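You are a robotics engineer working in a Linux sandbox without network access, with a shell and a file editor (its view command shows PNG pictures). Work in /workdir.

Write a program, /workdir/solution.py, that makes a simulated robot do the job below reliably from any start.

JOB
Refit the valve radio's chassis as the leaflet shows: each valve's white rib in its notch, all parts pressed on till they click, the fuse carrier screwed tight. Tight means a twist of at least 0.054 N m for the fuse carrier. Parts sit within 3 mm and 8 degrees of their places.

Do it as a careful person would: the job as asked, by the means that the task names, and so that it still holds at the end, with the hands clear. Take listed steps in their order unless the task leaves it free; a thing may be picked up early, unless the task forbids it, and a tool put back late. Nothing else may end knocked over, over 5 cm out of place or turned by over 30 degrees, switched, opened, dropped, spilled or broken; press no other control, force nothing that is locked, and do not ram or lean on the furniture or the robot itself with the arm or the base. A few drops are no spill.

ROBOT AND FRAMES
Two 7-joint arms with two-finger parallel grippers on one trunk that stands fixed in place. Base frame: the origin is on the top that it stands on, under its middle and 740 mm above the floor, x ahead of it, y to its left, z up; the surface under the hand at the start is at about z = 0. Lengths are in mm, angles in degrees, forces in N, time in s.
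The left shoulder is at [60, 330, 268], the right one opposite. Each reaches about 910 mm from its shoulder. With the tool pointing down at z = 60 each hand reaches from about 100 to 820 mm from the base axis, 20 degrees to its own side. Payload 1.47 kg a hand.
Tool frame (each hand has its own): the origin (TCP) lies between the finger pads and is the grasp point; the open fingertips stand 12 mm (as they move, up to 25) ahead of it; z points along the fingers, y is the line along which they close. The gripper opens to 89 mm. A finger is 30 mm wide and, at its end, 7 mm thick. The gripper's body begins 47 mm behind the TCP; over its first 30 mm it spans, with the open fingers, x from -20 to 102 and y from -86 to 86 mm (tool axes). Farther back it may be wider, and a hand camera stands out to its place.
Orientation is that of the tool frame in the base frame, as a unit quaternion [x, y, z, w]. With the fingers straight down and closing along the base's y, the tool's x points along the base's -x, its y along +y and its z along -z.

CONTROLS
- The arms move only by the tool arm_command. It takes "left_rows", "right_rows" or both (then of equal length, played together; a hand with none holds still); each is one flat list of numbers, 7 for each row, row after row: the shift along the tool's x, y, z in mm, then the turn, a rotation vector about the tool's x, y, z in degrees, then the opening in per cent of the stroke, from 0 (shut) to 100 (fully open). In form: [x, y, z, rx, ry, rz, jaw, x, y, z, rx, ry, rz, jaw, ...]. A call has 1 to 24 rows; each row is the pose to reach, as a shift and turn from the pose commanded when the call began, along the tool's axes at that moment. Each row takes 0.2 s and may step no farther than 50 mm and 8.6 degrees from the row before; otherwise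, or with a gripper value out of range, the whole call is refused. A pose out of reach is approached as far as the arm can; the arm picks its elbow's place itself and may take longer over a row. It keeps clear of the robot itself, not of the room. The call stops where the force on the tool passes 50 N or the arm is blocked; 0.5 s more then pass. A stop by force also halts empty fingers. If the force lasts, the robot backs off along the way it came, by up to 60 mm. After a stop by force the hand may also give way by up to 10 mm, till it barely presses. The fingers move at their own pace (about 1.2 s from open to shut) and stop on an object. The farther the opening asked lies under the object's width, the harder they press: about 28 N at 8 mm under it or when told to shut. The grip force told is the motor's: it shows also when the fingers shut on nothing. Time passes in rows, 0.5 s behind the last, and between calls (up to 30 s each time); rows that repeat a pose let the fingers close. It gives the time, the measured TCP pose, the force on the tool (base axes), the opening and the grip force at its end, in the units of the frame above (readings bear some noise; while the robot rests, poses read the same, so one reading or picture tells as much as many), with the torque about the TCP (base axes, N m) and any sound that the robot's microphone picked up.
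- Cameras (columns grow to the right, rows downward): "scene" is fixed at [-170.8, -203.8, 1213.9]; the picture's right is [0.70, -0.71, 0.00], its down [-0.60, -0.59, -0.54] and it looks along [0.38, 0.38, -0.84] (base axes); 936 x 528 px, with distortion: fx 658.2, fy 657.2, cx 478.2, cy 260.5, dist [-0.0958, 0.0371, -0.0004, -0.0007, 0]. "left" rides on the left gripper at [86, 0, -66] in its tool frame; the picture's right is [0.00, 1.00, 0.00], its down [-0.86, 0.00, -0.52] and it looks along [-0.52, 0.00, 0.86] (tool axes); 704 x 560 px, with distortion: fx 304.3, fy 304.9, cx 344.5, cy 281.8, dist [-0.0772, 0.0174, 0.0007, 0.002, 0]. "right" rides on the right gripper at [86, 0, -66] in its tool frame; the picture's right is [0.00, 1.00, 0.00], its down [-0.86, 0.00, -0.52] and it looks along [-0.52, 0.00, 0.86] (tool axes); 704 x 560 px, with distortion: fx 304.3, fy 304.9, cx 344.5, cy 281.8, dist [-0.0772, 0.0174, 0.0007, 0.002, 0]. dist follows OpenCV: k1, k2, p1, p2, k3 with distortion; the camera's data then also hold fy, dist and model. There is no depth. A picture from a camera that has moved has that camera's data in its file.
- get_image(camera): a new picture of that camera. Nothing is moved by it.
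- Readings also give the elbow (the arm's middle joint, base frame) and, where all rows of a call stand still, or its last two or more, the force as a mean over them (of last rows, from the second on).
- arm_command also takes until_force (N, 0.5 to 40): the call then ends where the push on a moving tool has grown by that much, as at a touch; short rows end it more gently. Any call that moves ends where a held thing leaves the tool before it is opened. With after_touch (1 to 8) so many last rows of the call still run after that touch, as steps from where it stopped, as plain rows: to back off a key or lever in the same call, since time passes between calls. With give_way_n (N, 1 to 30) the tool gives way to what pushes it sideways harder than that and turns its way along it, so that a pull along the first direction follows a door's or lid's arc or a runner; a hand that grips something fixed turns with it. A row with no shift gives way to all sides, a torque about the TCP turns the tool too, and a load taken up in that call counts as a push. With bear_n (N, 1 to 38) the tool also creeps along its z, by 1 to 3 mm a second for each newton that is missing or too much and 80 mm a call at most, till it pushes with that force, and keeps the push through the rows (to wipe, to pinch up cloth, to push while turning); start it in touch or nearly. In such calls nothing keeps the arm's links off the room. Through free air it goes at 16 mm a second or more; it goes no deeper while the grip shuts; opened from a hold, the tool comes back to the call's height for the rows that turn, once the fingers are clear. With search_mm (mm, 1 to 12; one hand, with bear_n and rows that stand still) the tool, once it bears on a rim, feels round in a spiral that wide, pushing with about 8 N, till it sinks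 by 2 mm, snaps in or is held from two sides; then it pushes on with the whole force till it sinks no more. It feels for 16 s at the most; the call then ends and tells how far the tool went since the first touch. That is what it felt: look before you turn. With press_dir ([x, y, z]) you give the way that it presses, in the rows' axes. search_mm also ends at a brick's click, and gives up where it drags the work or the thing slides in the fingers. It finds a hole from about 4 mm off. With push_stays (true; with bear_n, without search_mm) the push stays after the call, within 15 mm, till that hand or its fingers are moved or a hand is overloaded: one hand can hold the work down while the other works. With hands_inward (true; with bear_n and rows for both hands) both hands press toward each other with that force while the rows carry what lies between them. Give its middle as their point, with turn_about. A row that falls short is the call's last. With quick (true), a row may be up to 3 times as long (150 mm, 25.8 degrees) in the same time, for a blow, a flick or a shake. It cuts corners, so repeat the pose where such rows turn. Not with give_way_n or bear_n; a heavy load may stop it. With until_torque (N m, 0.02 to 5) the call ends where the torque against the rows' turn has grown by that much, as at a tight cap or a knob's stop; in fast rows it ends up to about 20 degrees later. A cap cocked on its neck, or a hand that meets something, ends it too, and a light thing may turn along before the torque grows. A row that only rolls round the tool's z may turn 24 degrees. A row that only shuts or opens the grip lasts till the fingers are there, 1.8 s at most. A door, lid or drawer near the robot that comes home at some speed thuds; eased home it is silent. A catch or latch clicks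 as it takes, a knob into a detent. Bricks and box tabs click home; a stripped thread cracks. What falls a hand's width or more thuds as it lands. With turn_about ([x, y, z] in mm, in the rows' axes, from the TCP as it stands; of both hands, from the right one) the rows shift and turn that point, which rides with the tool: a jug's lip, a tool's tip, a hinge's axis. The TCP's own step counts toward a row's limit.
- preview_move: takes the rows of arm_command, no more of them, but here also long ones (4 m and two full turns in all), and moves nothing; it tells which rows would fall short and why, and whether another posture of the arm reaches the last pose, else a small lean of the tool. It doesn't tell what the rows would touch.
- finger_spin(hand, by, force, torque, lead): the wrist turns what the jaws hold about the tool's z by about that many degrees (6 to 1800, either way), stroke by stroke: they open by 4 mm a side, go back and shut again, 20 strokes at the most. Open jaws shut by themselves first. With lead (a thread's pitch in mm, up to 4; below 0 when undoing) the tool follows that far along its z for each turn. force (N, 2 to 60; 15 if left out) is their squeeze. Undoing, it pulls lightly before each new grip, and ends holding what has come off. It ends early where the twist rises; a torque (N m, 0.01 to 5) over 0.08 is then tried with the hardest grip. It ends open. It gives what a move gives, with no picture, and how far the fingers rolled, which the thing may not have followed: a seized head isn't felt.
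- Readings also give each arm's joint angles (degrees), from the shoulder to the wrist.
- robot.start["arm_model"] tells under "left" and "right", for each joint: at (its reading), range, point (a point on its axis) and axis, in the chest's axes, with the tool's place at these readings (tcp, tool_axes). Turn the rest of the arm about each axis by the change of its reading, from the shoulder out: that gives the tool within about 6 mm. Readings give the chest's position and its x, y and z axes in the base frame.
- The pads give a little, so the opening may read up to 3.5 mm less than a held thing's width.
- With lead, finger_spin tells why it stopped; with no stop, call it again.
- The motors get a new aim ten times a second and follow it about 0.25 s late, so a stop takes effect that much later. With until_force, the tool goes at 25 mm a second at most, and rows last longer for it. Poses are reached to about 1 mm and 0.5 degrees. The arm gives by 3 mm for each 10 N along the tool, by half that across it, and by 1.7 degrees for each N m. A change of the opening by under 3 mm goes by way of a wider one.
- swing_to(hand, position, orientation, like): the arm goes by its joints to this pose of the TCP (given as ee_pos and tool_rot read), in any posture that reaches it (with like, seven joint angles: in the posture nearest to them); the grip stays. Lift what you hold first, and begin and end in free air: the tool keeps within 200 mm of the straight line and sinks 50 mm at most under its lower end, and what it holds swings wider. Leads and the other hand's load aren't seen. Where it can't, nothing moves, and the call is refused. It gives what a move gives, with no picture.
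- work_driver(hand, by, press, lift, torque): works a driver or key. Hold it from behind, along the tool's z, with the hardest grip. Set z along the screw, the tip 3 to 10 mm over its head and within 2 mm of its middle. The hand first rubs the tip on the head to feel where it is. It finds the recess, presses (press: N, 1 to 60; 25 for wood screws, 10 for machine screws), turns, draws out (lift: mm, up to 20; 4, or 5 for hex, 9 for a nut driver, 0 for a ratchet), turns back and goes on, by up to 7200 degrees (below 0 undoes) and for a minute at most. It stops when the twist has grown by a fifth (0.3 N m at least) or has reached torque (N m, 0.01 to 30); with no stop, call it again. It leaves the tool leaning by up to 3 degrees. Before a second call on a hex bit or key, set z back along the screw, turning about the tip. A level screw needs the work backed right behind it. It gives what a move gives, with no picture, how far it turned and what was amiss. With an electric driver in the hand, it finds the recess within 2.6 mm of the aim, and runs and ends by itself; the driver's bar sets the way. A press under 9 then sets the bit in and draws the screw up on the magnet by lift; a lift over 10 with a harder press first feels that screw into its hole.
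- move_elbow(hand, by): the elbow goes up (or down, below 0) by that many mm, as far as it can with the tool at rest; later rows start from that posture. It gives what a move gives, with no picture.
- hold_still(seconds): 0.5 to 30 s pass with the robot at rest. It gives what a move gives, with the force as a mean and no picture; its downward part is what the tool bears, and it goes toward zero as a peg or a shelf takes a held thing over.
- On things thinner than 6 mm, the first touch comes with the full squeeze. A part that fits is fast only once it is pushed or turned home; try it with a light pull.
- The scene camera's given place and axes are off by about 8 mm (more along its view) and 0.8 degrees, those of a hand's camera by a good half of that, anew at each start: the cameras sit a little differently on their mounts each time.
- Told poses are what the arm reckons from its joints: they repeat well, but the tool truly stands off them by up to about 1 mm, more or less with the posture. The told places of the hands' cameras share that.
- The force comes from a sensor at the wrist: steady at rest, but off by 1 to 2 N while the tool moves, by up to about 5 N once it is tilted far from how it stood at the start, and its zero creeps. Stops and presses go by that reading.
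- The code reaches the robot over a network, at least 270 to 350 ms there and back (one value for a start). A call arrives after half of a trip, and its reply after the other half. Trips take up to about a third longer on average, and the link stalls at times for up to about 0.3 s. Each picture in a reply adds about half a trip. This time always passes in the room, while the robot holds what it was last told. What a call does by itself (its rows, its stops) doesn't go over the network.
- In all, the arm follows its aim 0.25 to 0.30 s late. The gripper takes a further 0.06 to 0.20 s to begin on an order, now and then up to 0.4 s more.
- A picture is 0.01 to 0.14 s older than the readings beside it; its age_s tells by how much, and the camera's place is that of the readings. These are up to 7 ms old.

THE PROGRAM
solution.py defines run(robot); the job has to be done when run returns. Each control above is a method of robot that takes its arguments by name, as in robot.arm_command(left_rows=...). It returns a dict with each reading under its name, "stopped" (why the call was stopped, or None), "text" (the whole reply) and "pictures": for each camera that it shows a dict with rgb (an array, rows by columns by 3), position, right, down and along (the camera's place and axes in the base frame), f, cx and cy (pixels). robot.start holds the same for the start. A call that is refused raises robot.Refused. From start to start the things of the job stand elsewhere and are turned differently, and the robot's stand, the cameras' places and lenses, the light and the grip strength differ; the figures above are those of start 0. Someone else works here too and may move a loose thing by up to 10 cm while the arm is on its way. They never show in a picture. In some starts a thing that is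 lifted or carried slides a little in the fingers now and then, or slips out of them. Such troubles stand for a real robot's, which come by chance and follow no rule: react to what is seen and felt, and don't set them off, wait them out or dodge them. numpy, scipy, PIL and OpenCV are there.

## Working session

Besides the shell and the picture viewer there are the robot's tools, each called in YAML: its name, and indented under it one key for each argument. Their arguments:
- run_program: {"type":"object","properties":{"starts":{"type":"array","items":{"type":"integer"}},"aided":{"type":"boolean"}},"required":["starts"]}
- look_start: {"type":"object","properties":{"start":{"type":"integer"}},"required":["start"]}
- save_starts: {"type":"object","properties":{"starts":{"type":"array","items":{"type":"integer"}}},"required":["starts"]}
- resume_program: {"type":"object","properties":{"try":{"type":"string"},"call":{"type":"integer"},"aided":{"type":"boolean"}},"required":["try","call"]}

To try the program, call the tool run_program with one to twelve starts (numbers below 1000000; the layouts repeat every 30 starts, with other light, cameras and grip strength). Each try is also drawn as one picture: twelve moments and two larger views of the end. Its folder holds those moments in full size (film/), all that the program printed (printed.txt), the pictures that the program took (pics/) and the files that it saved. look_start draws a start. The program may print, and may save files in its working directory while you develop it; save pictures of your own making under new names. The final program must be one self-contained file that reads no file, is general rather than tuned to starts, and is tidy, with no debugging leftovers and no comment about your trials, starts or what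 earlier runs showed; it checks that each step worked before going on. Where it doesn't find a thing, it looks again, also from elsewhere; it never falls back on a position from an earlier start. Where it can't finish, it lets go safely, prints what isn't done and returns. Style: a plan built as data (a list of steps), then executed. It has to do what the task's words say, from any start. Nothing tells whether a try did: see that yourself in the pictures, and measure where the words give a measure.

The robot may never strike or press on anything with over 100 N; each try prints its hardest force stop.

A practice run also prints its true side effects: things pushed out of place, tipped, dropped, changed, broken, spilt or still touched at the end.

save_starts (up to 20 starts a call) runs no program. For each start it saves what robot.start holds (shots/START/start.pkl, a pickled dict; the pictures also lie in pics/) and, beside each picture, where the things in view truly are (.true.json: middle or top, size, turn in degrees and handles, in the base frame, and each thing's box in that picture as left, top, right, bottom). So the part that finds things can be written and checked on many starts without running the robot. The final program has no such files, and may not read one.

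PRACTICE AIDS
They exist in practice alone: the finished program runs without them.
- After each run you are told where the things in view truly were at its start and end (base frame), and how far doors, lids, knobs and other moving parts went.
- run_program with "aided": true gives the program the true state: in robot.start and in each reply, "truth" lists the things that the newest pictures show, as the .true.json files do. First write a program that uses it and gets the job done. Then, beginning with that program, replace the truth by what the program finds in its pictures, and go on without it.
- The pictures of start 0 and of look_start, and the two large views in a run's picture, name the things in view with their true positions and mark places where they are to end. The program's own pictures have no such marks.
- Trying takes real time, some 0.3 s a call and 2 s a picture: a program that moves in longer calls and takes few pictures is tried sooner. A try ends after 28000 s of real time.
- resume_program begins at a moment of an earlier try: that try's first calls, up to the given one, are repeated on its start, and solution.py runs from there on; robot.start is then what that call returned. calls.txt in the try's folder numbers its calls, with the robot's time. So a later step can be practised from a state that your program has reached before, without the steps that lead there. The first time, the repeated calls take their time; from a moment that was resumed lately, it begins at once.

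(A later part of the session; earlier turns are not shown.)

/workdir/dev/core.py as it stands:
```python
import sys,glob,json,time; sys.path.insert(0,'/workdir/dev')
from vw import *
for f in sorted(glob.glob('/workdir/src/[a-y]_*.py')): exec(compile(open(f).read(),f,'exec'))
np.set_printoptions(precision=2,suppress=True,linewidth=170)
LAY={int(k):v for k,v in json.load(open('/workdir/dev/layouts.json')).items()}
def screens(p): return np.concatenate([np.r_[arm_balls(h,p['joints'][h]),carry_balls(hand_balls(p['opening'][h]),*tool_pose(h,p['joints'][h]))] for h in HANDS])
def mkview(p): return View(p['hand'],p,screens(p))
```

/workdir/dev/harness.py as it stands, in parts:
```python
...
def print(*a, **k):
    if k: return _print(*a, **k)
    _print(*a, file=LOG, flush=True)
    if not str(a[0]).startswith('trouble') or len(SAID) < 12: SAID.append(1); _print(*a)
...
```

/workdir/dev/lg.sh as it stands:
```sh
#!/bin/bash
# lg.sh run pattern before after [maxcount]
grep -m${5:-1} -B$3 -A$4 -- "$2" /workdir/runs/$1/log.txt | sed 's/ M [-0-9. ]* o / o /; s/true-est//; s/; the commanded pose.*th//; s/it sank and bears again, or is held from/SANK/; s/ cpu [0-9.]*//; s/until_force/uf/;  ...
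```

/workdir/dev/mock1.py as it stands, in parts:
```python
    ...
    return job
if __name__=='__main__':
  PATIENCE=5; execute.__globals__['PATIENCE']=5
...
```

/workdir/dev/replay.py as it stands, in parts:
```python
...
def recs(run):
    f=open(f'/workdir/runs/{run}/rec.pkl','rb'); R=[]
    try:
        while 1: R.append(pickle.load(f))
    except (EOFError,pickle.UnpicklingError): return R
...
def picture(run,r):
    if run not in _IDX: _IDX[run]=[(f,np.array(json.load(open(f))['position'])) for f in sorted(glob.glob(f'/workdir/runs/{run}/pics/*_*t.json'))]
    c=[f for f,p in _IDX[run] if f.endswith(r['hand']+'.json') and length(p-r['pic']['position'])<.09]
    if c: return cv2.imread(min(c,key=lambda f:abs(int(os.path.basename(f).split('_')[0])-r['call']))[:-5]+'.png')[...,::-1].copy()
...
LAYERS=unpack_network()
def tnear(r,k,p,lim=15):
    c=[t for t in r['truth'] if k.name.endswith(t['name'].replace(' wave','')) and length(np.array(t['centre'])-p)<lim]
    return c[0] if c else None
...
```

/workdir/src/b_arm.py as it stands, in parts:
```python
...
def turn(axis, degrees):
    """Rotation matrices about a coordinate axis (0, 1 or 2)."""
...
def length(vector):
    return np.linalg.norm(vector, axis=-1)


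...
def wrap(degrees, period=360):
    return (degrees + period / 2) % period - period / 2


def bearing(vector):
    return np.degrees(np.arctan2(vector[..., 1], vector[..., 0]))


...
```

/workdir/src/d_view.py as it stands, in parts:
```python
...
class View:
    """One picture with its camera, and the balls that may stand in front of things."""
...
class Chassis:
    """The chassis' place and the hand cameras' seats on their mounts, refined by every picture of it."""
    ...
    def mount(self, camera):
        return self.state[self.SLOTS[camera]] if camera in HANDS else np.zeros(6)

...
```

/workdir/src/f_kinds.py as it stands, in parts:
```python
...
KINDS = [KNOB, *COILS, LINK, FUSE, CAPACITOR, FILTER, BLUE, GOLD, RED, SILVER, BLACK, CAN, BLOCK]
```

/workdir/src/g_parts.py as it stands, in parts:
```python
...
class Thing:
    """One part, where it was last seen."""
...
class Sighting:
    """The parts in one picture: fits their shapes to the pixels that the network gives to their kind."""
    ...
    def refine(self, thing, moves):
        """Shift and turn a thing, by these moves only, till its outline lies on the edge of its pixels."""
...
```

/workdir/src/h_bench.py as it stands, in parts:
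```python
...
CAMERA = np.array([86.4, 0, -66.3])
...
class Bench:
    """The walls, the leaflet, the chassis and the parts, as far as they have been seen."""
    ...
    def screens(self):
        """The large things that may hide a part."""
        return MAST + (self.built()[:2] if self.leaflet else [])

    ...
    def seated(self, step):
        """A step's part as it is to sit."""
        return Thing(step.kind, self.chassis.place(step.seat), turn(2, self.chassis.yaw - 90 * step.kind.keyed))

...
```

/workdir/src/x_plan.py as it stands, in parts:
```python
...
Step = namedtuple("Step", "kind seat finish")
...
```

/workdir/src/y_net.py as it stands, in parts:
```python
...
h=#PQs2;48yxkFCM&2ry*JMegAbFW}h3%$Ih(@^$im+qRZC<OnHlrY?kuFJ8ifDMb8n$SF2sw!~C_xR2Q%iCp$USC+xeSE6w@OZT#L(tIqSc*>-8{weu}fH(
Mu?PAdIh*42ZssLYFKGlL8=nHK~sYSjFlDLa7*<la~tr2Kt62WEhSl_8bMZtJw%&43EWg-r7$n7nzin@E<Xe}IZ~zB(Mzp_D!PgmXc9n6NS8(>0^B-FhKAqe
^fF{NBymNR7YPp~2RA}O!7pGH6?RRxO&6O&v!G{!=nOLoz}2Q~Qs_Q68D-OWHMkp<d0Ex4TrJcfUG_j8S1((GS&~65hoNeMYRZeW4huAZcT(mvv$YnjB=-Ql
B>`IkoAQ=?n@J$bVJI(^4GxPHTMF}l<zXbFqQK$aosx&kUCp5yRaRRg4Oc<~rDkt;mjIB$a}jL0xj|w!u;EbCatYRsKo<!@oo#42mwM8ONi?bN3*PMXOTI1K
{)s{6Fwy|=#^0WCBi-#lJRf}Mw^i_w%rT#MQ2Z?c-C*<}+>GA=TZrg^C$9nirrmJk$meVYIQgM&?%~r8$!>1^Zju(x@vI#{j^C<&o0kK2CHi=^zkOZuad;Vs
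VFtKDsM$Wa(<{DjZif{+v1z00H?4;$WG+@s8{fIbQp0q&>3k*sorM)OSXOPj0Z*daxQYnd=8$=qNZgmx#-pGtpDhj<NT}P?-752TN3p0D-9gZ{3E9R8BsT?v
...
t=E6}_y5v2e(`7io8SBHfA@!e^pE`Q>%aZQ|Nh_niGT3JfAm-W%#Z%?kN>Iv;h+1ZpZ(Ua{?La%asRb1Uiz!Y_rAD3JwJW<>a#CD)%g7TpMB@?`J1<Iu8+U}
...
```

```bash
cd /workdir; cat dev/fits.py; for a in "101 gold" "97 silver" "121 silver"; do set -- $a; echo "#### $a"; awk "/== pick $2 valve/{f=1} f&&/== pick/&&!/$2 valve/{f=0} f" runs/021_start$1/log.txt | sed 's/ M \([-0-9. ]*\) o / M \1 o /; s/true-est//; s/; the commanded pose.*th//; s/it sank and bears again, or is held from/SANK/; s/ cpu [0-9.]*//; s/until_force/uf/; s/  */ /g' | cut -c1-200 | head -40; done
```

```text
import glob,re,sys,numpy as np,collections
pat=sys.argv[1]; show=sys.argv[2:] ; S=collections.defaultdict(collections.Counter)
num=lambda s:np.array([float(x) for x in s.split()])
for f in sorted(glob.glob(f'runs/{pat}/log.txt')):
    T=open(f).read().split('== ')
    for b in T:
        if not b.startswith('fit'): continue
        m=re.match(r'fit (.*?) \[.*tcp z ([\d.]+)',b); name,z=m[1],float(m[2]); seq=[]; F0=None; p0=None; first=None
        for l in b.split('\n')[1:]:
            a=re.match(r'\s*(\d+) (arm_c|finge) . [\d.]+ (\{.*?\})? ?\[(.*?)\] F \[(.*?)\]',l)
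            if l.startswith('TROUBLE'): seq.append('FAIL'); break
            if not a: continue
            p,F=num(a[4]),num(a[5]); o=a[3] or ''
            if not o and not seq: F0,p0,first=F,p,a[1]; continue
            if not o and 'heard' not in l: continue
            k='S' if 'search' in o else 'P' if 'bear' in o else 'T' if 'until' in o else 'spin' if 'torque' in o else 'm'
            seq.append('%s(%.1f,%.1f,%.1f|%.0f,%.0f,%.0f)%s'%(k,*(p-p0)[:2],p[2]-z,*(F-F0),'*' if 'snap' in l else '')+('pop' if 'pop' in l else ''))
        S[name.split()[-1] if 'filter' not in name else 'filter'][''.join(s[0]+('*' if '*' in s else '') for s in seq)]+=1
        if any(s in name for s in show) and not (len(seq)==1 and '*' in seq[0]): print(f.split('/')[1][4:],first,name.split()[0],*seq)
for k,v in S.items(): print(k,dict(v))
#### 101 gold
== pick gold valve left [411.9 299.6 0.0] pitch 0 cost 11 standing
 292 swing l 700.9 [411.8 299.9 183.8] F [-0.8 0.1 -0.3] M 0.03 -0.11 0.0 o 38.4 0.1 
 293 arm_c l 702.4 [412.0 299.7 183.8] F [-0.6 0.1 -0.4] M 0.04 -0.1 0.0 o 38.4 0.0 
 294 look l chassis 0/28 target [-0.9 0.5 0.0] yaw 1.3 tilt 0 doubt 0.7 trust 4.0
 295 arm_c l 705.3 [412.0 299.6 108.2] F [-0.7 0.1 0.0] M 0.02 -0.11 0.0 o 38.4 0.0 
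 296 look l chassis 0/4 target [-0.7 0.6 0.0] yaw 1.5 tilt 0 doubt 0.6 trust 4.0
 297 arm_c l 710.0 {'uf': 4} [412.1 299.9 52.0] F [-0.6 0.5 0.0] M -0.03 -0.08 0.0 o 38.4 0.1 
 298 arm_c l 711.4 [412.1 299.9 52.2] F [-0.8 0.5 0.2] M -0.05 -0.11 0.0 o 28.8 27.5 
 299 arm_c l 713.6 [411.9 299.5 184.1] F [-0.5 -0.1 -0.5] M 0.06 -0.08 -0.01 o 28.8 27.5 
== fit gold valve [275.7 57.3 45.4] tcp z 97.4
 300 swing l 716.0 [371.6 170.0 325.3] F [-0.8 0.3 -0.4] M 0.0 -0.12 -0.01 o 28.8 27.1 
 301 swing l 718.3 [275.6 56.9 181.3] F [-0.7 0.5 -0.6] M -0.03 -0.09 -0.01 o 28.8 27.7 
 302 look l chassis 198/276 [-0.1 0.5 0.2] held (tool) [-1.0 -0.4 -0.3] yaw 7.4 tilt 0
 303 arm_c l 722.8 {'uf': 4} [275.9 57.5 112.5] F [-0.7 0.2 -0.7] M 0.0 -0.11 0.0 o 28.8 27.8 
 304 arm_c l 724.6 {'uf': 4} [276.2 56.9 106.4] F [-0.8 0.6 0.1] M -0.01 -0.12 0.0 o 28.8 28.2 TOUCH
 305 arm_c l 728.3 {'bear_n': 8, 'search_mm': 3} [275.4 58.3 97.4] F [-0.1 -0.1 0.7] M 0.0 -0.13 -0.02 o 28.8 27.7 SANK the left went: [-1.0, 1.0, -8.6] heard: snap
 306 arm_c l 729.9 [275.4 58.4 97.3] F [-0.9 0.0 -0.1] M 0.04 -0.13 -0.01 o 38.4 0.1 
 307 arm_c l 731.8 [275.4 58.5 181.6] F [-0.6 0.3 -0.4] M 0.0 -0.08 -0.01 o 38.4 0.1 
 308 look l chassis 183/275 [0.2 1.1 0.3] target [-0.3 0.7 -0.4] yaw 7.4 tilt 0 doubt 0.0 trust 0.0 UNSEEN
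 309 swing l 735.6 [297.3 429.5 167.8] F [-0.3 0.1 -0.2] M 0.02 -0.01 0.01 o 38.4 0.0 
 310 look l chassis 82/95 [-0.3 0.3 -0.5] 
 311 swing l 739.0 [202.6 425.3 155.5] F [-0.5 0.3 -0.4] M -0.01 -0.08 -0.01 o 38.4 0.2 
 312 look l chassis 91/97 [ 0.1 0.1 -1.3] 
 313 swing l 741.8 [212.5 452.2 169.4] F [-0.2 -0.1 -0.3] M 0.03 -0.05 0.01 o 38.4 0.1 
 314 look l chassis 70/77 [ 0.3 0.3 -1.1] 
#### 97 silver
== pick silver valve left [240.4 459.3 0.0] pitch 0 cost 21 standing
 382 swing l 920.8 [350.4 629.0 581.7] F [-0.5 0.0 0.3] M -0.05 0.05 -0.03 o 38.4 0.1 
 383 swing l 924.9 [273.8 389.5 191.9] F [-0.1 0.9 -0.3] M -0.12 -0.02 0.01 o 38.4 0.1 
 384 swing l 926.4 [240.7 459.8 192.2] F [-0.1 0.7 -0.4] M -0.09 -0.01 0.01 o 38.4 0.0 
 385 arm_c l 928.1 [240.5 460.0 192.3] F [ 0.0 0.5 -0.2] M -0.07 0.01 0.01 o 42.3 0.0 
 386 look l chassis 88/111 [ 0.1 0.6 -0.1] target [-0.3 0.6 0.0] yaw -1.2 tilt 0 doubt 0.7 trust 4.0
 387 arm_c l 931.1 [240.0 459.9 124.5] F [-0.2 0.7 -0.2] M -0.1 -0.03 0.01 o 42.3 0.0 
 388 look l chassis 0/44 target [-0.2 0.4 0.0] yaw -1.2 tilt 0 doubt 0.5 trust 4.0
 389 arm_c l 936.4 {'uf': 4} [239.4 459.3 60.6] F [-0.2 0.5 -0.1] M -0.07 -0.03 0.02 o 42.3 0.0 
 390 arm_c l 937.9 [239.6 459.4 60.9] F [-0.1 0.8 0.5] M -0.1 0.0 0.02 o 32.9 28.3 
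 391 arm_c l 940.1 [239.3 459.6 192.2] F [ 0.1 0.9 -0.7] M -0.14 0.02 0.02 o 32.9 27.5 
== fit silver valve [364.5 172.1 44.9] tcp z 105.5
 392 swing l 947.1 [305.5 112.1 252.2] F [-0.3 0.6 -0.5] M -0.08 -0.03 0.02 o 32.4 28.3 
 393 swing l 948.5 [364.6 172.0 201.8] F [-0.1 0.6 -0.5] M -0.09 -0.01 0.02 o 32.4 27.5 
 394 look l chassis 186/204 [-1.5 0.3 0.1] held (tool) [-0.6 0.0 -4.2] yaw -8.0 tilt 0
 395 arm_c l 954.0 {'uf': 4} [363.8 172.1 120.7] F [-0.3 0.6 -0.6] M -0.09 -0.03 0.02 o 32.4 27.8 
 396 arm_c l 955.6 {'uf': 4} [363.4 172.5 116.5] F [-0.3 0.6 -0.8] M -0.05 -0.01 0.02 o 32.4 28.2 TOUCH
 397 arm_c l 957.8 {'bear_n': 8, 'search_mm': 3} [363.4 172.9 109.7] F [0.3 0.6 0.2] M -0.1 0.0 0.02 o 32.4 27.8 SANK the left went: [-0.3, 0.2, -0.7] heard: snap
 398 arm_c l 959.3 [363.4 172.9 109.6] F [-0.1 0.7 -0.2] M -0.1 -0.01 0.02 o 43.2 0.0 
 399 arm_c l 961.3 [363.3 172.6 202.0] F [ 0.0 1.0 -0.3] M -0.15 0.01 0.02 o 43.2 0.1 
 400 look l chassis 170/197 [-1.4 0.5 -0.0] target [-1.5 0.9 0.1] yaw -7.9 tilt 0 doubt 0.0 trust 0.0 UNSEEN
#### 121 silver
== pick silver valve left [241.9 309.2 0.0] pitch 15 cost 17 standing
 523 swing l 1136.9 [244.0 312.0 195.6] F [-0.5 0.3 -0.7] M -0.06 -0.04 0.04 o 38.4 0.0 
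 524 arm_c l 1138.6 [243.8 312.2 195.5] F [-0.8 0.3 -0.6] M -0.06 -0.09 0.03 o 43.5 0.1 
 525 look l chassis 178/236 [ 0.2 -0.5 0.4] target [-0.8 -0.0 0.0] yaw 4.0 tilt 0 doubt 0.6 trust 4.0
 526 arm_c l 1141.7 [243.8 313.0 126.6] F [-1.0 0.0 -0.3] M 0.01 -0.12 0.05 o 43.5 0.1 
 527 look l chassis 124/154 [ 0.4 -0.1 0.5] target [-0.0 -0.7 0.0] yaw 4.0 tilt 0 doubt 0.6 trust 4.0
 528 arm_c l 1146.8 {'uf': 4} [245.3 314.1 63.6] F [-0.7 0.5 -0.6] M -0.08 -0.07 0.05 o 43.5 0.1 
 529 arm_c l 1148.6 [245.1 314.1 63.7] F [-0.7 0.4 -0.4] M -0.07 -0.1 0.05 o 32.6 26.9 
 530 arm_c l 1150.9 [244.6 314.1 195.3] F [-0.9 0.1 -0.9] M -0.01 -0.11 0.04 o 32.6 26.7 
== set down
 531 swing l 1154.9 [ 333.9 -181.8 195.6] F [-0.2 0.2 -0.4] M -0.04 -0.02 0.01 o 32.6 27.0 
 532 look l chassis 147/180 [ 0.1 -0.3 -1.2] held (tool) [ 0.2 0.1 -0.0] yaw 4.0 tilt 0
 533 arm_c l 1162.4 {'uf': 4} [ 332.8 -182.3 77.0] F [-0.5 0.7 -0.6] M -0.08 -0.06 0.0 o 32.6 26.7 
 534 arm_c l 1163.5 {'uf': 4} [ 332.8 -182.5 71.2] F [-0.1 0.6 -0.6] M -0.07 0.0 0.03 o 32.6 27.0 
 535 arm_c l 1165.7 {'uf': 4} [ 333.0 -182.5 63.1] F [-0.6 0.8 0.7] M -0.11 -0.08 0.03 o 32.6 27.6 TOUCH
 536 arm_c l 1167.2 [ 333.0 -182.5 63.0] F [-0.5 0.9 0.4] M -0.14 -0.07 0.04 o 42.2 0.0 
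 537 arm_c l 1169.5 [ 332.6 -182.4 195.0] F [-0.4 0.6 -0.2] M -0.07 -0.03 0.01 o 42.2 0.1 
 538 look l chassis 157/188 [-0.4 -0.6 -1.4] 
 539 swing l 1175.8 [ 300.6 -135.3 161.1] F [-0.9 0.6 -0.7] M -0.1 -0.13 0.05 o 42.2 0.1 
 540 look l chassis 0/33 
 541 swing l 1180.8 [226.5 263.9 156.7] F [0.4 0.7 0.4] M -0.12 0.09 0.02 o 42.2 0.0 
 542 swing l 1184.0 [ 384.6 -170.2 160.8] F [-1.4 0.1 -0.4] M -0.02 -0.14 0.04 o 42.2 0.1 
 543 look l chassis 0/55 
 544 swing l 1189.3 [380.1 513.3 391.5] F [-0.6 0.3 -0.3] M -0.04 -0.07 0.02 o 42.2 0.1 
 545 swing r 1192.4 [ 312.4 -223.3 154.3] F [-0.2 1.1 0.4] M -0.14 0.0 -0.04 o 38.4 0.0 
 546 look r chassis 61/97 [-0.8 0.1 0.4] 
== pick silver valve right [ 330.9 -178.1 0.0] pitch 0 cost 11 standing
 547 swing r 1195.2 [ 330.8 -177.8 192.0] F [ 0.0 0.0 -0.3] M 0.02 0.01 0.01 o 38.4 0.0 
 548 arm_c r 1196.9 [ 331.2 -178.4 192.2] F [ 0.3 0.3 -0.2] M -0.03 0.06 0.0 o 42.2 0.0 
 549 look r chassis 88/105 [ 0.1 -0.1 0.3] target [-1.1 -0.4 0.0] yaw -1.3 tilt 0 doubt 0.7 trust 4.0
 550 arm_c r 1199.9 [ 330.9 -179.3 124.2] F [-0.1 0.2 -0.1] M -0.01 0.0 0.0 o 42.2 0.2 
 551 look r chassis 53/71 [ 0.1 -0.2 -0.2] target [ 1.1 -0.8 0.0] yaw -1.3 tilt 0 doubt 0.5 trust 4.0
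 552 arm_c r 1205.1 {'uf': 4} [ 330.0 -181.0 60.2] F [ 0.1 0.1 -0.2] M 0.0 0.02 0.01 o 42.2 0.0 
 553 arm_c r 1206.7 [ 330.0 -181.0 60.2] F [0.3 0.2 0.3] M -0.04 0.04 0.0 o 32.6 26.6 
 554 arm_c r 1209.0 [ 330.0 -180.8 192.5] F [ 0.1 0.4 -0.9] M -0.04 0.02 0.0 o 32.3 27.2 
== fit silver valve [415.0 171.4 44.7] tcp z 104.9
 555 swing r 1215.1 [414.8 170.9 200.7] F [ 0.1 0.2 -0.6] M -0.02 0.03 0.0 o 32.3 26.8 
 556 look r chassis 184/216 [ 1.3 -0.2 0.5] held (tool) [ 0.1 1.1 -4.5] yaw -8.7 tilt 0
 557 arm_c r 1220.4 {'uf': 4} [416.3 170.4 120.6] F [ 0.4 0.5 -0.8] M -0.06 0.06 0.0 o 32.3 26.5 
 558 arm_c r 1222.0 {'uf': 4} [415.4 171.5 117.9] F [-0.4 0.1 0.4] M -0.04 0.05 0.0 o 32.3 27.1 TOUCH
```

```bash
cd /workdir/dev; cat > t37.py <<'E'
from replay import *
tot=0
for d in sorted(glob.glob('/workdir/runs/0[12]*_start*')):
    run=os.path.basename(d)
    if not os.path.exists(d+'/rec.pkl') or run<'015': continue
    try: R=recs(run)
    except Exception as e: continue
    out=[]; n=0; pre=None
    for r in R:
        if r.get('phase')=='pick': pre=r
        if r.get('held'):
            k,f,A=r['held']; k=KINDS[k]; mid=f+A[:,2]*k.height/2; t=tnear(r,k,mid,40); n+=1
            if t is None: continue
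            T=turn(2,bearing(r['tcp'][1][:,1])-90); e=(np.array(t['centre'])-mid)@T; y=wrap(t['yaw']-90*k.keyed-bearing(A[:,0]),360/max(k.symmetry,1)) if k.symmetry else np.nan
            t0=pre and min([x for x in pre['truth'] if k.name.endswith(x['name'].replace(' wave',''))] or [None],key=lambda x:length(np.array(x['centre'])-pre['tcp'][0]) if x else 0)
            dy=wrap((t['yaw']-bearing(r['tcp'][1][:,1]))-(t0['yaw']-bearing(pre['tcp'][1][:,1]))) if t0 else np.nan
            if abs(e).max()>2.5 or t.get('tilt',0)>1 or abs(dy)>3.5: out.append('   %d %s p%.0f e%s yaw %.0f dy %.0f tilt %s'%(r['call'],k.name,np.degrees(np.arccos(min(1,-r['tcp'][1][2,2]))),e.round(1),y,dy,t.get('tilt')))
    print(run,n,len(out)); [print(o) for o in out]
E
python3 t37.py | head -150
```

```text
021_start101 21 1
   302 gold valve p0 e[-1.  -0.4 -0.3] yaw 7 dy 6 tilt 0
021_start121 28 5
   202 white voltage link p15 e[ 0.1  0.5 -4. ] yaw 0 dy -3 tilt 1
   328 blue valve p0 e[-2.8  0.2 -0.8] yaw 0 dy -0 tilt 0
   350 gold valve p0 e[0.1 0.6 0. ] yaw 7 dy 6 tilt 0
   556 silver valve p0 e[ 0.1  1.1 -4.5] yaw -9 dy -7 tilt 0
   707 screening can p30 e[ 3.4 -0.1  0.8] yaw nan dy 0 tilt 0
021_start128 24 1
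   178 white voltage link p0 e[ 0.6 -0.2  0.7] yaw 0 dy -9 tilt 1
021_start130 27 4
   239 white voltage link p0 e[ 0.5 -0.6  0. ] yaw 2 dy 9 tilt 0
   386 silver valve p0 e[ 3.5  0.1 -0.3] yaw -2 dy -0 tilt 0
   414 black valve p0 e[1.1 2.1 4.4] yaw -2 dy -3 tilt 17
   459 screening can p0 e[-1.2  0.1 -0.2] yaw nan dy 4 tilt 0
021_start132 22 1
   333 white voltage link p0 e[ 0.  -0.  -0.7] yaw 0 dy 8 tilt 0
021_start140 22 5
   230 white voltage link p30 e[-0.5  0.2  0.2] yaw -0 dy -9 tilt 0
   280 square filter can p0 e[-1.7 -0.1 -8.1] yaw 0 dy -0 tilt 7
   297 square filter can p0 e[ 3.9 -0.  -0.2] yaw -1 dy -9 tilt 1
   314 square filter can p0 e[-0.3 -0.3 -1.9] yaw 0 dy 0 tilt 3
   417 silver valve p0 e[  2.2  -0.6 -13.7] yaw -1 dy 0 tilt 1
021_start141 31 5
   205 white voltage link p8 e[1.2 1.1 0.3] yaw 1 dy 8 tilt 0
   346 gold valve p15 e[-0.3 -0.  -3.4] yaw 168 dy -4 tilt 0
   512 screening can p0 e[0.3 0.2 0.5] yaw nan dy 6 tilt 0
   555 screening can p15 e[-4.5  0.4 -2.1] yaw nan dy -3 tilt 5
   564 screening can p15 e[-4.6  0.6 -1.7] yaw nan dy -3 tilt 3
021_start144 20 0
021_start90 21 1
   266 white voltage link p0 e[ 0.1 -0.5  0.2] yaw 8 dy 19 tilt 0
021_start94 23 5
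   188 white voltage link p0 e[ 0.8 -0.3  0.1] yaw 1 dy -8 tilt 0
   469 red valve p30 e[-1.8 -0.4  0.2] yaw -2 dy -4 tilt 0
   497 red valve p30 e[ 0.1 -1.3 -8.1] yaw -3 dy -3 tilt 2
   554 red valve p30 e[-0.  -1.  -3.7] yaw -3 dy -4 tilt 1
   583 red valve p30 e[-0.8 -0.9 -7.4] yaw -3 dy -6 tilt 2
021_start95 23 0
021_start97 23 3
   394 silver valve p0 e[-0.6  0.  -4.2] yaw -8 dy -7 tilt 0
   452 screening can p15 e[-0.5  0.1 -0.7] yaw nan dy -5 tilt 1
   460 screening can p15 e[-0.3 -0.8 -0. ] yaw nan dy -5 tilt 1
```

```bash
cd /workdir/dev; cat vw.py; cat > t37.py <<'E'
from replay import *
ims=[]
for run in ['021_start101','021_start121','021_start97','021_start130','021_start141','021_start140']:
    for r in recs(run):
        if r.get('held') and KINDS[r['held'][0]].keyed and r['phase']=='fit':
            k,f,A=r['held']; k=KINDS[k]; rgb=picture(run,r); t=tnear(r,k,f+A[:,2]*k.height/2,40)
            im=cv2.resize(rgb[200:440,265:425],None,fx=1.25,fy=1.25,interpolation=cv2.INTER_CUBIC)
            az=wrap(t['yaw']-90-bearing(r['tcp'][1][:,0]))
            cv2.putText(im,'%s %d az%.0f p%.0f'%(run[9:],r['call'],az,np.degrees(np.arcsin(r['tcp'][1][2,0]))),(2,12),0,.42,(255,255,0),1); ims.append(im)
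print(len(ims)); ims=ims[:32]
while len(ims)%8: ims.append(0*ims[0])
cv2.imwrite('/workdir/pics/t.png',np.vstack([np.hstack(ims[i:i+8]) for i in range(0,len(ims),8)])[...,::-1])
E
python3 t37.py; grep -n "in_hand" -A32 ../src_old/g_parts.py | head -60
```

```text
import pickle,glob,cv2,numpy as np
def folder(n): return (glob.glob(f'/workdir/runs/008_start{n}')+glob.glob(f'/workdir/runs/009_start{n}')+glob.glob(f'/workdir/runs/010_start{n}'))[0]
def views(n):
    V=pickle.load(open(folder(n)+'/views.pkl','rb'))
    for p in V: p['rgb']=cv2.imdecode(p['rgb'],1)
    return V
def sheet(ims,cols,scale=1.0):
    ims=[cv2.resize(i,None,fx=scale,fy=scale,interpolation=cv2.INTER_AREA) if scale!=1 else i for i in ims]
    h=max(i.shape[0] for i in ims); w=max(i.shape[1] for i in ims)
    S=np.zeros((h*((len(ims)+cols-1)//cols),w*cols,3),'u1')
    for k,i in enumerate(ims): S[k//cols*h:k//cols*h+i.shape[0],k%cols*w:k%cols*w+i.shape[1]]=i
    return S
def save(S,name='t'): cv2.imwrite(f'/workdir/pics/{name}.png',np.ascontiguousarray(S[...,::-1]))
32
308:    def in_hand(self, thing, position, axes):
309-        """A held part as the picture shows it: it may have slid along its axis or tipped between the pads."""
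310-        lead = (self.chances[..., KINDS.index(thing.kind) + 1] - self.chances[..., 0]) * (self.view.robot_depth[::2, ::2] > 300)
311-        slid = max((thing.moved(np.r_[-depth * thing.axes[:, 2], 0, 0, 0]) for depth in range(-6, 28, 2)),
312-                   key=lambda each: lead[self.silhouette(each) > 0].sum())
313-        across = np.cross(axes[:, 1], thing.axes[:, 2])
314-        lever = thing.axes[:, 2] * ((slid.middle - position) @ thing.axes[:, 2] - 5)
315-        moves = [np.r_[3 * thing.axes[:, 2], 0, 0, 0], np.r_[0.5 * across, 0, 0, 0], np.r_[0.2 * axes[:, 1], 0, 0, 0]]
316-        moves += [np.r_[np.cross(np.radians(tip), lever), tip] for tip in (thing.kind.wobble * across, thing.kind.wobble * axes[:, 1])]
317-        return self.refine(slid, np.array(moves), leash=1.0)
318-
319-
320-def rib_bearing(stripes):
321-    """Where the white rib points, or None where it has not been seen."""
322-    chance = stripes[0] / (stripes[1] + 0.01)
323-    peak = np.convolve(np.tile(chance, 3), np.ones(7), "same")[180:360].argmax()
324-    near = np.arange(peak - 9, peak + 10)
325-    if chance[peak] < 0.3 or stripes[1, near[3:-3] % 180].min() < 0.02:
326-        return None
327-    return 2 * np.average(near, weights=np.maximum(chance[near % 180] - 0.3 * chance[peak], 0))
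```

View /workdir/pics/t.png

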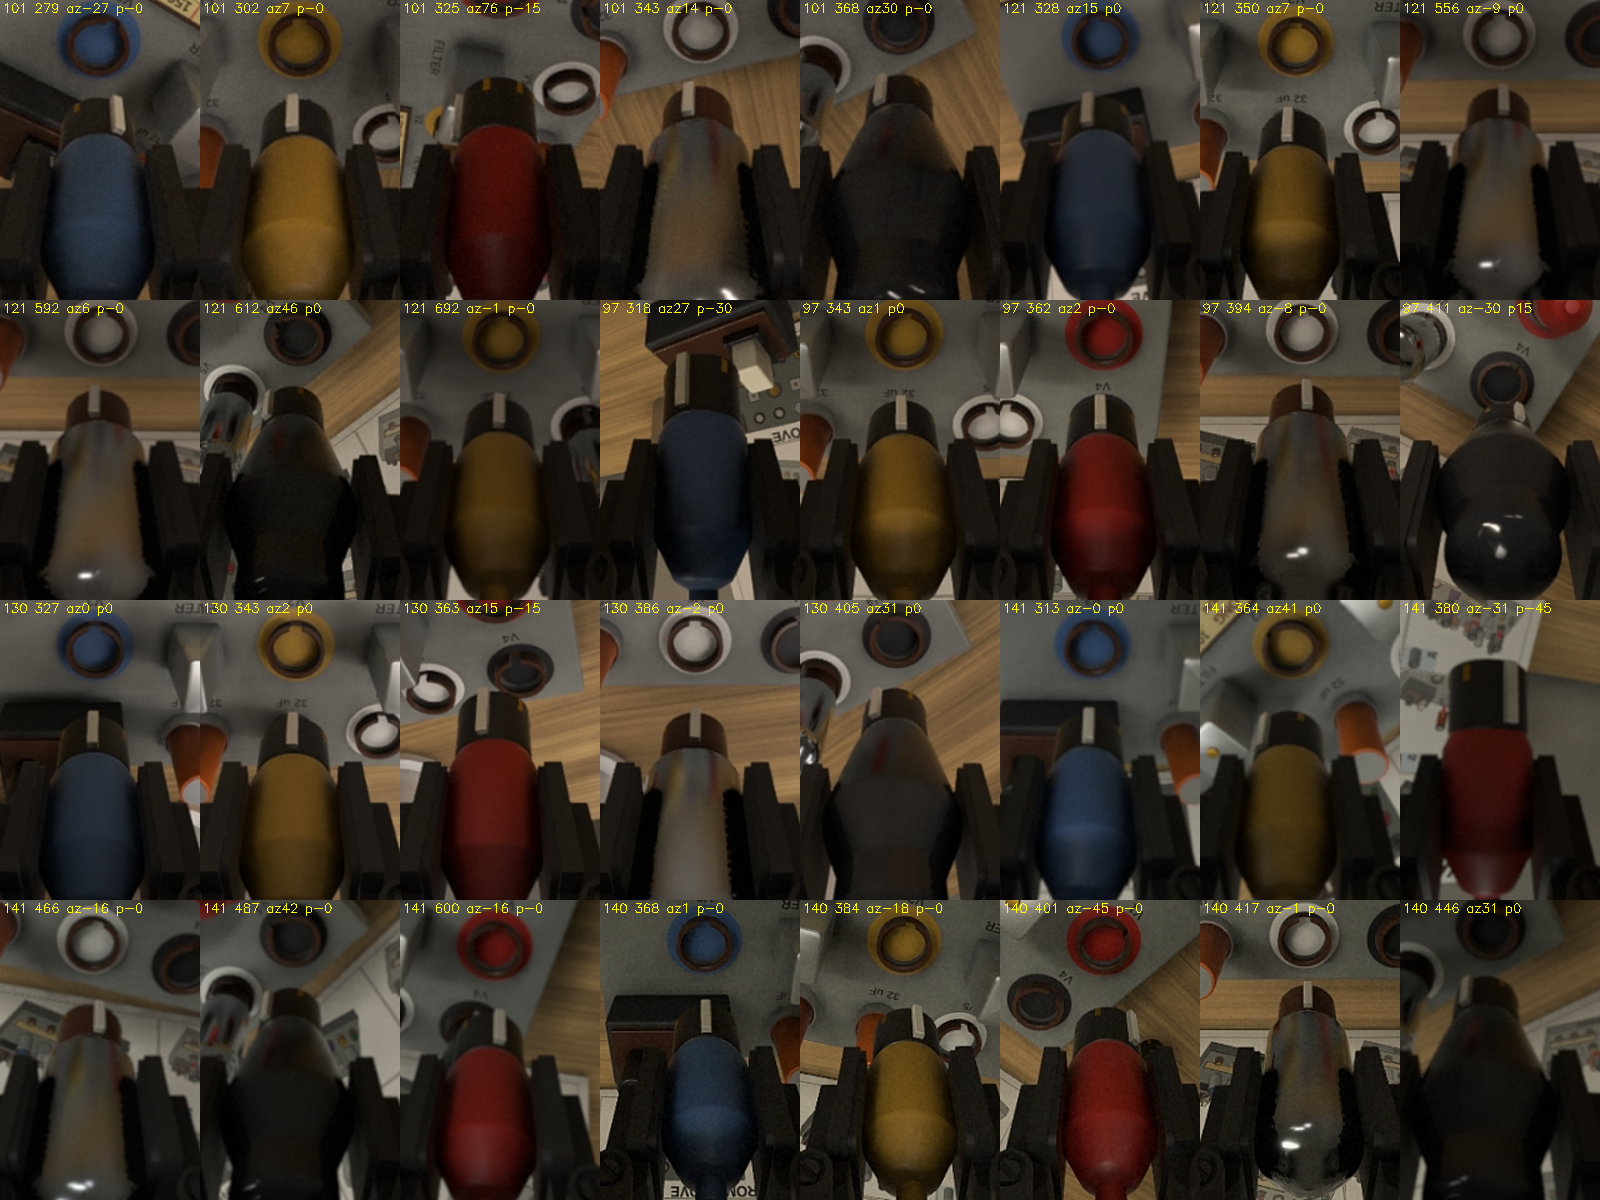

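```bash
cd /workdir; ls runs | sed 's/_start.*//' | uniq -c | tr '\n' ' '; ls runs/021_start101; cat dev/t32.py; df -h /workdir | tail -1; W=200 dev/lg.sh 021_start141 "== pick gold valve" 12 48 1
```

```text
      1 002       1 004       1 005       4 006       6 007      12 008      12 009       6 010       2 011      12 012       1 013       1 014       1 015       1 016       1 017       1 018       1 019       1 020      12 021 calls.txt
film
film.png
log.txt
moves.pkl
pics
printed.txt
rec.pkl
solution.py
from replay import *
out=[]
for run in sys.argv[2:]:
    for r,B,S,loose,held in replay(run,lambda r:r['phase'] in('pick','fit')):
        p,A=r['tcp']; Y=turn(2,bearing(A[:,1])-90); d=dict(run=run,call=r['call'],phase=r['phase'],held=bool(held),pitch=np.degrees(np.arccos(min(1,-A[2,2]))))
        if held:
            t=tnear(r,held.kind,held.middle,30)
            if not t: continue
            f=S.in_hand(held,p,A); d.update(k=held.kind.name,e0=(t['centre']-held.middle)@Y,e=(t['centre']-f.middle)@Y,tilt=t['tilt'],ax=f.axes[:,2]@Y,doubt=f.doubt,sup=S.support(f))
            if held.kind.symmetry==1 and held.standing:
                st=S.stripes(f,f.axes); b=rib_bearing(st); d.update(rib=None if b is None else wrap(t['yaw']-90-b-bearing(f.axes[:,0])),face=wrap(t['yaw']-90-bearing(A[:,0])))
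        elif r['phase']=='pick' and loose:
            k=min(loose,key=lambda u:length(np.cross(u.middle-p,A[:,2]+(0,0,-.001)) if -A[2,2]>.99 else (u.middle-p)[:2])); t=tnear(r,k.kind,k.middle)
            if not t or not k.standing: continue
            for s in B.fitted: S.claim(B.seated(s))
            F=[u for u in S.things(B.levels) if u.kind is k.kind and length(u.middle-k.middle)<15]; d.update(k=k.kind.name,h=p[2],e=(t['centre']-F[0].middle)@Y if F else None)
            if F:
                f=F[0]; d.update(doubt=f.doubt,scale=S.scale(f.middle))
                if k.kind.symmetry==1: b=rib_bearing(S.stripes(f,np.eye(3))); d.update(rib=None if b is None else wrap(t['yaw']-90-b),face=wrap(t['yaw']-90-bearing(A[:,0])))
                elif k.kind.breadth: d.update(yaw=wrap(t['yaw']-bearing(f.axes[:,0]),360/k.kind.symmetry))
        elif r['phase']=='fit':
            u=B.seated(B.fitted[-1]); d.update(k=u.kind.name,sup=S.support(u))
        out.append(d)
pickle.dump(out,open(sys.argv[1],'wb'))
/dev/vda        252G  6.6G   75G   9% /
 325 swing l 766.5 [189.0 354.9 241.3] F [0.2 0.2 0.4] o 38.3 0.1 
 326 swing l 769.8 [197.1 376.2 363.4] F [0.2 0.6 0.1] o 38.3 0.1 
 327 swing l 771.6 [196.7 376.2 163.2] F [0.2 0.0 0.6] o 38.3 0.2 
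 328 look l chassis 99/113 [-0.7 0.1 -0.5] 
 329 swing l 774.3 [197.6 375.8 253.3] F [0.1 0.3 0.3] o 38.3 0.0 
 330 swing l 777.4 [216.8 426.1 238.9] F [0.3 0.5 0.4] o 38.3 0.0 
 331 swing l 779.6 [250.1 390.6 156.2] F [-0.1 0.0 0.5] o 38.3 0.0 
 332 look l chassis 86/110 [-0.4 -0.4 -0.4] 
 333 swing l 783.3 [191.9 273.8 198.6] F [0.3 0.5 0.2] o 38.3 0.0 
 334 look l chassis 76/112 [-0.3 0.4 0.3] 
 335 swing l 785.6 [202.2 295.8 178.5] F [-0.1 0.2 0.5] o 38.3 0.1 
 336 look l chassis 46/83 [-0.5 0.8 0.3] 
== pick gold valve left [206.8 368.8 0.0] pitch 15 cost 14 standing
 337 swing l 789.3 [210.8 369.7 187.2] F [ 0.0 -0.2 0.3] o 38.3 0.0 
 338 arm_c l 790.7 [210.8 369.5 187.0] F [-0.1 -0.1 0.4] o 38.3 0.0 
 339 look l chassis 57/73 [-0.0 -0.3 -0.7] target [-0.0 -0.6 0.0] yaw 172.0 tilt 0 doubt 0.7 trust 4.0
 340 arm_c l 793.8 [209.4 368.6 110.9] F [0.0 0.4 0.5] o 38.3 0.1 
 341 look l chassis 0/43 target [ 0.1 -0.5 0.0] yaw 172.0 tilt 0 doubt 0.6 trust 4.0
 342 arm_c l 798.3 {'uf': 4} [209.9 368.5 55.1] F [0.0 0.2 0.4] o 38.3 0.0 
 343 arm_c l 800.0 [209.8 368.5 55.1] F [0.1 0.3 0.5] o 28.7 27.9 
 344 arm_c l 802.3 [209.4 368.5 187.1] F [0.0 0.3 0.1] o 28.7 28.0 
== set down
 345 swing l 805.4 [544.0 571.7 186.5] F [0.1 0.5 0.2] o 28.4 28.1 
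 346 look l chassis 110/134 [-0.3 0.4 -0.9] held (tool) [-0.3 -0.0 -3.4] yaw 168.3 tilt 0
 347 arm_c l 811.9 {'uf': 4} [543.2 572.0 67.7] F [0.0 0.4 0.3] o 28.4 28.3 
 348 arm_c l 813.0 {'uf': 4} [543.4 572.1 63.5] F [0.2 0.4 0.1] o 28.4 28.2 
 349 arm_c l 814.7 {'uf': 4} [543.2 572.0 59.2] F [0.3 0.3 0.8] o 28.4 28.3 TOUCH
 350 arm_c l 815.9 [543.1 572.0 59.1] F [0.0 0.2 0.6] o 38.3 0.0 
 351 arm_c l 818.2 [543.5 571.3 187.0] F [-0.2 0.1 0.6] o 38.3 0.1 
 352 look l chassis 102/124 [-0.5 0.4 -0.4] 
 353 swing l 822.1 [484.1 589.7 165.7] F [0.6 0.4 0.6] o 38.3 0.0 
 354 look l chassis 0/3 
== pick gold valve left [540.7 569.8 0.0] pitch 0 cost 10 standing
 355 swing l 825.2 [540.9 569.5 183.6] F [0.3 0.2 0.4] o 38.3 0.0 
 356 arm_c l 826.6 [540.8 569.5 183.6] F [0.1 0.3 0.5] o 38.3 0.0 
 357 look l chassis 57/57 [ 0.2 -0.2 0.1] target [-1.1 -0.3 0.0] yaw -3.8 tilt 0 doubt 0.7 trust 4.0
 358 arm_c l 829.6 [540.9 569.7 108.7] F [-0.1 0.4 0.6] o 38.3 0.1 
 359 look l chassis 0/2 target [-0.6 -0.5 0.0] yaw -3.7 tilt 0 doubt 0.6 trust 4.0
 360 arm_c l 834.3 {'uf': 4} [541.1 569.9 51.8] F [0.1 0.5 0.6] o 38.3 0.1 
 361 arm_c l 835.7 [541.4 569.9 52.3] F [0.1 0.4 0.9] o 28.7 28.1 
 362 arm_c l 838.0 [540.6 569.9 183.8] F [0.2 0.3 0.2] o 28.7 28.1 
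== fit gold valve [365.7 163.0 45.4] tcp z 97.2
 363 swing l 841.1 [366.8 162.9 193.2] F [0.0 0.4 0.1] o 28.7 27.7 
 364 look l chassis 235/270 [0.0 0.0 0.0] held (tool) [-1.0 0.0 -0.4] yaw -4.1 tilt 0
 365 arm_c l 847.0 {'uf': 4} [365.6 162.6 112.0] F [-0.1 0.4 0.3] o 28.7 28.0 
 366 arm_c l 849.5 {'uf': 4} [366.0 162.3 97.6] F [ 0.9 -0.3 0.0] o 28.7 28.0 TOUCH heard: snap
 367 arm_c l 850.7 [365.8 162.7 98.3] F [0.1 0.3 0.4] o 38.3 0.0 
 368 arm_c l 852.6 [365.9 163.5 194.6] F [-0.1 0.1 0.7] o 38.3 0.0 
 369 look l chassis 217/268 [-0.2 0.4 0.2] target [-0.4 -0.5 -0.4] yaw -3.9 tilt 0 doubt 0.0 trust 0.0 UNSEEN
== pick red valve left [ 65.4 424.1 0.0] pitch 45 cost 29 standing
 370 swing l 858.5 [ 67.5 433.4 187.8] F [0.0 0.7 0.5] o 38.3 0.0 
 371 arm_c l 860.0 [ 67.6 433.6 187.8] F [0.2 0.6 0.3] o 38.3 0.0 
 372 look l chassis 76/108 [-1.0 -0.3 -0.8] target [-1.7 0.7 0.0] yaw 0.2 tilt 0 doubt 0.6 trust 4.0
 373 arm_c l 863.0 [ 67.2 430.9 110.5] F [-0.1 0.6 0.4] o 38.3 0.1 
 374 look l chassis 0/30 target [-1.7 0.7 0.0] yaw -0.8 tilt 0 doubt 0.8 trust 4.0
 375 arm_c l 867.6 {'uf': 4} [ 66.9 430.9 55.5] F [0.0 0.5 0.4] o 38.3 0.0 
 376 arm_c l 869.3 [ 66.9 430.9 55.6] F [-0.1 0.5 0.5] o 28.7 27.6 
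 377 arm_c l 871.6 [ 67.3 431.1 187.5] F [-0.1 0.5 -0.2] o 28.7 27.7 
== fit red valve [376.3 282.6 45.4] tcp z 100.9
 378 swing l 873.6 [138.6 488.0 348.6] F [-0.1 0.1 -0.1] o 28.7 28.0 
 379 swing l 876.1 [367.5 278.6 196.8] F [0.0 0.4 0.0] o 28.7 27.7 
```

```bash
cd /workdir/dev; cat > held.py <<'E'
from replay import *
def sighting_of(run,r):
    rgb=picture(run,r)
    if rgb is None: return None
    pic={**r['pic'],'rgb':rgb,'position':r['tcp'][0]+r['tcp'][1]@CAMERA}
    C=Chassis(); C.state=r['state'].copy(); B=Bench.__new__(Bench); B.chassis=C; B.leaflet=r['leaflet']; B.edges=np.array([900,1200]); B.fitted=[Step(KINDS[k],s,None) for k,s in r['fitted']]
    v=View(r['hand'],pic,screens(r),C.mount(r['hand']))
    loose=[Thing(KINDS[k],f,A) for k,f,A,*_ in r['loose']]; held=Thing(KINDS[r['held'][0]],*r['held'][1:]) if r['held'] else None
    return B,Sighting(v,LAYERS,B.screens(),loose+[B.seated(s) for s in B.fitted]+[held]*bool(held)),loose,held
def small(S,kind):
    i=KINDS.index(kind)+1; return dict(view=S.view,own=S.chances[...,i].astype('f2'),bg=S.chances[...,0].astype('f2'),heights=S.heights.astype('f2'),ribs=S.ribs.astype('f2'),labels=S.labels.astype('u1'),fixed=S.fixed,i=i)
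def big(d):
    S=Sighting.__new__(Sighting); S.view=d['view']; S.fixed=d['fixed']; S.chances=np.zeros(d['own'].shape+(len(KINDS)+1,),'f4'); S.chances[...,0]=d['bg']; S.chances[...,d['i']]=d['own']
    S.heights=d['heights'].astype('f4'); S.ribs=d['ribs'].astype('f4'); S.labels=d['labels'].astype(int); S.unclaimed=S.labels>0; return S
def load():
    for f in sorted(glob.glob('/workdir/data/held/*.pkl')):
        d=pickle.load(open(f,'rb')); d['kind']=KINDS[d['k']]; d['held']=Thing(d['kind'],*d['pose']); yield d
if __name__=='__main__':
  os.makedirs('/workdir/data/held',exist_ok=True)
  for run in sys.argv[1:]:
    for r in recs(run):
        if r.get('held'):
            o=sighting_of(run,r)
            if o is None: continue
            B,S,loose,held=o; t=tnear(r,held.kind,held.middle,40)
            if t: pickle.dump(dict(run=run,call=r['call'],phase=r['phase'],k=KINDS.index(held.kind),pose=(held.foot,held.axes),truth=t,tcp=r['tcp'],opening=r['opening'][r['hand']],**small(S,held.kind)),open(f'/workdir/data/held/{run}_{r["call"]:04d}.pkl','wb'))
E
R=$(ls ../runs | grep "^021"); (OMP_NUM_THREADS=1 python3 held.py $(echo $R | cut -d' ' -f1-6) & OMP_NUM_THREADS=1 python3 held.py $(echo $R | cut -d' ' -f7-12); wait); ls ../data/held | wc -l; python3 - <<'E'
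import sys; sys.path.insert(0,'/workdir/dev')
from replay import *
r=recs('012_start90'); print(r[30].keys(), [x['held'] for x in r if x['held']][:1], r[30]['state'].shape, r[30]['loose'][0])
print(r[30]['truth'][1])
E
```

```text
230
dict_keys(['call', 'hand', 'pic', 'truth', 'joints', 'opening', 'tcp', 'eye', 'told_eye', 'found', 'state', 'leaflet', 'fitted', 'held', 'loose', 'phase']) [(0, array([132.54, 416.32,   0.09]), array([[ 1., -0., -0.],
       [ 0.,  1., -0.],
       [ 0.,  0.,  1.]]))] (16,) (1, array([170.35, 365.6 ,   0.  ]), array([[1., 0., 0.],
       [0., 1., 0.],
       [0., 0., 1.]]), 4, np.float64(1.9735838741691007), True)
{'name': 'screening can', 'centre': [585.0, 51.0, 32.0], 'size': [39.0, 39.0, 64.0], 'yaw': -170.0, 'tilt': 0, 'foot_top_z': [0.0, 64.0]}
```

```bash
cd /workdir/dev; R=$(ls ../runs | grep "^012"); (OMP_NUM_THREADS=1 python3 held.py $(echo $R | cut -d' ' -f1-6) & OMP_NUM_THREADS=1 python3 held.py $(echo $R | cut -d' ' -f7-12); wait); ls ../data/held | wc -l; cat > t38.py <<'E'
from held import *
import collections
ST=collections.defaultdict(list)
for d in load():
    S=big(d); h=d['held']; p,A=d['tcp']; Y=turn(2,bearing(A[:,1])-90); t=d['truth']; e0=(t['centre']-h.middle)@Y
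    if not h.standing or abs(e0[2])>1.2 or t['tilt']>1: continue
    f=S.refine(h,S.SLIDE); e=(t['centre']-f.middle)@Y
    ST[h.kind.name].append(np.r_[e0[:2],e[:2],np.degrees(np.arcsin(A[2,0])),(Y[:,0]@A[:,0])])
for k,v in ST.items():
    v=np.array(v); print('%-20s n %3d prior mean %s sd %s   in hand mean %s sd %s'%(k,len(v),v[:,:2].mean(0),v[:,:2].std(0),v[:,2:4].mean(0),v[:,2:4].std(0)), np.sign(v[:,5]).mean())
E
python3 t38.py
```

```text
908
black valve          n  38 prior mean [-1.02  0.25] sd [1.53 0.42]   in hand mean [-1.    0.15] sd [1.17 0.6 ] -1.0
green coil           n  42 prior mean [-0.71  0.03] sd [0.95 0.51]   in hand mean [-1.95  0.01] sd [1.4  0.61] -1.0
fuse carrier         n  47 prior mean [-0.24  0.03] sd [1.72 0.45]   in hand mean [-1.7  -0.11] sd [3.13 0.98] -1.0
white voltage link   n  53 prior mean [ 0.22 -0.1 ] sd [1.46 0.53]   in hand mean [-0.98 -0.1 ] sd [3.38 1.19] -1.0
orange capacitor     n 175 prior mean [-0.09 -0.02] sd [1.54 0.42]   in hand mean [-1.77 -0.39] sd [1.4  0.62] -1.0
square filter can    n  93 prior mean [ 0.35 -0.  ] sd [1.41 0.54]   in hand mean [-0.92  0.04] sd [1.74 0.67] -1.0
blue valve           n  46 prior mean [-0.93  0.04] sd [1.37 0.53]   in hand mean [-2.2  -0.18] sd [1.86 0.69] -1.0
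gold valve           n  49 prior mean [-0.62  0.09] sd [1.2  0.51]   in hand mean [-2.    0.07] sd [1.43 0.63] -1.0
red valve            n  46 prior mean [-0.26  0.01] sd [1.29 0.49]   in hand mean [-1.93 -0.34] sd [1.68 0.64] -1.0
silver valve         n  45 prior mean [-0.91 -0.03] sd [1.68 0.42]   in hand mean [-1.51 -0.43] sd [1.61 0.58] -1.0
screening can        n 156 prior mean [0.26 0.02] sd [1.48 0.49]   in hand mean [0.33 0.03] sd [1.22 0.68] -1.0
yellow coil          n  24 prior mean [0.24 0.23] sd [1.61 0.5 ]   in hand mean [-2.29  0.09] sd [2.15 1.15] -1.0
brown knob           n   7 prior mean [0.38 0.28] sd [0.51 0.4 ]   in hand mean [-1.12  0.28] sd [1.83 0.68] -1.0
purple coil          n   6 prior mean [0.94 0.45] sd [1.09 0.22]   in hand mean [-3.31  0.04] sd [2.66 0.28] -1.0
```

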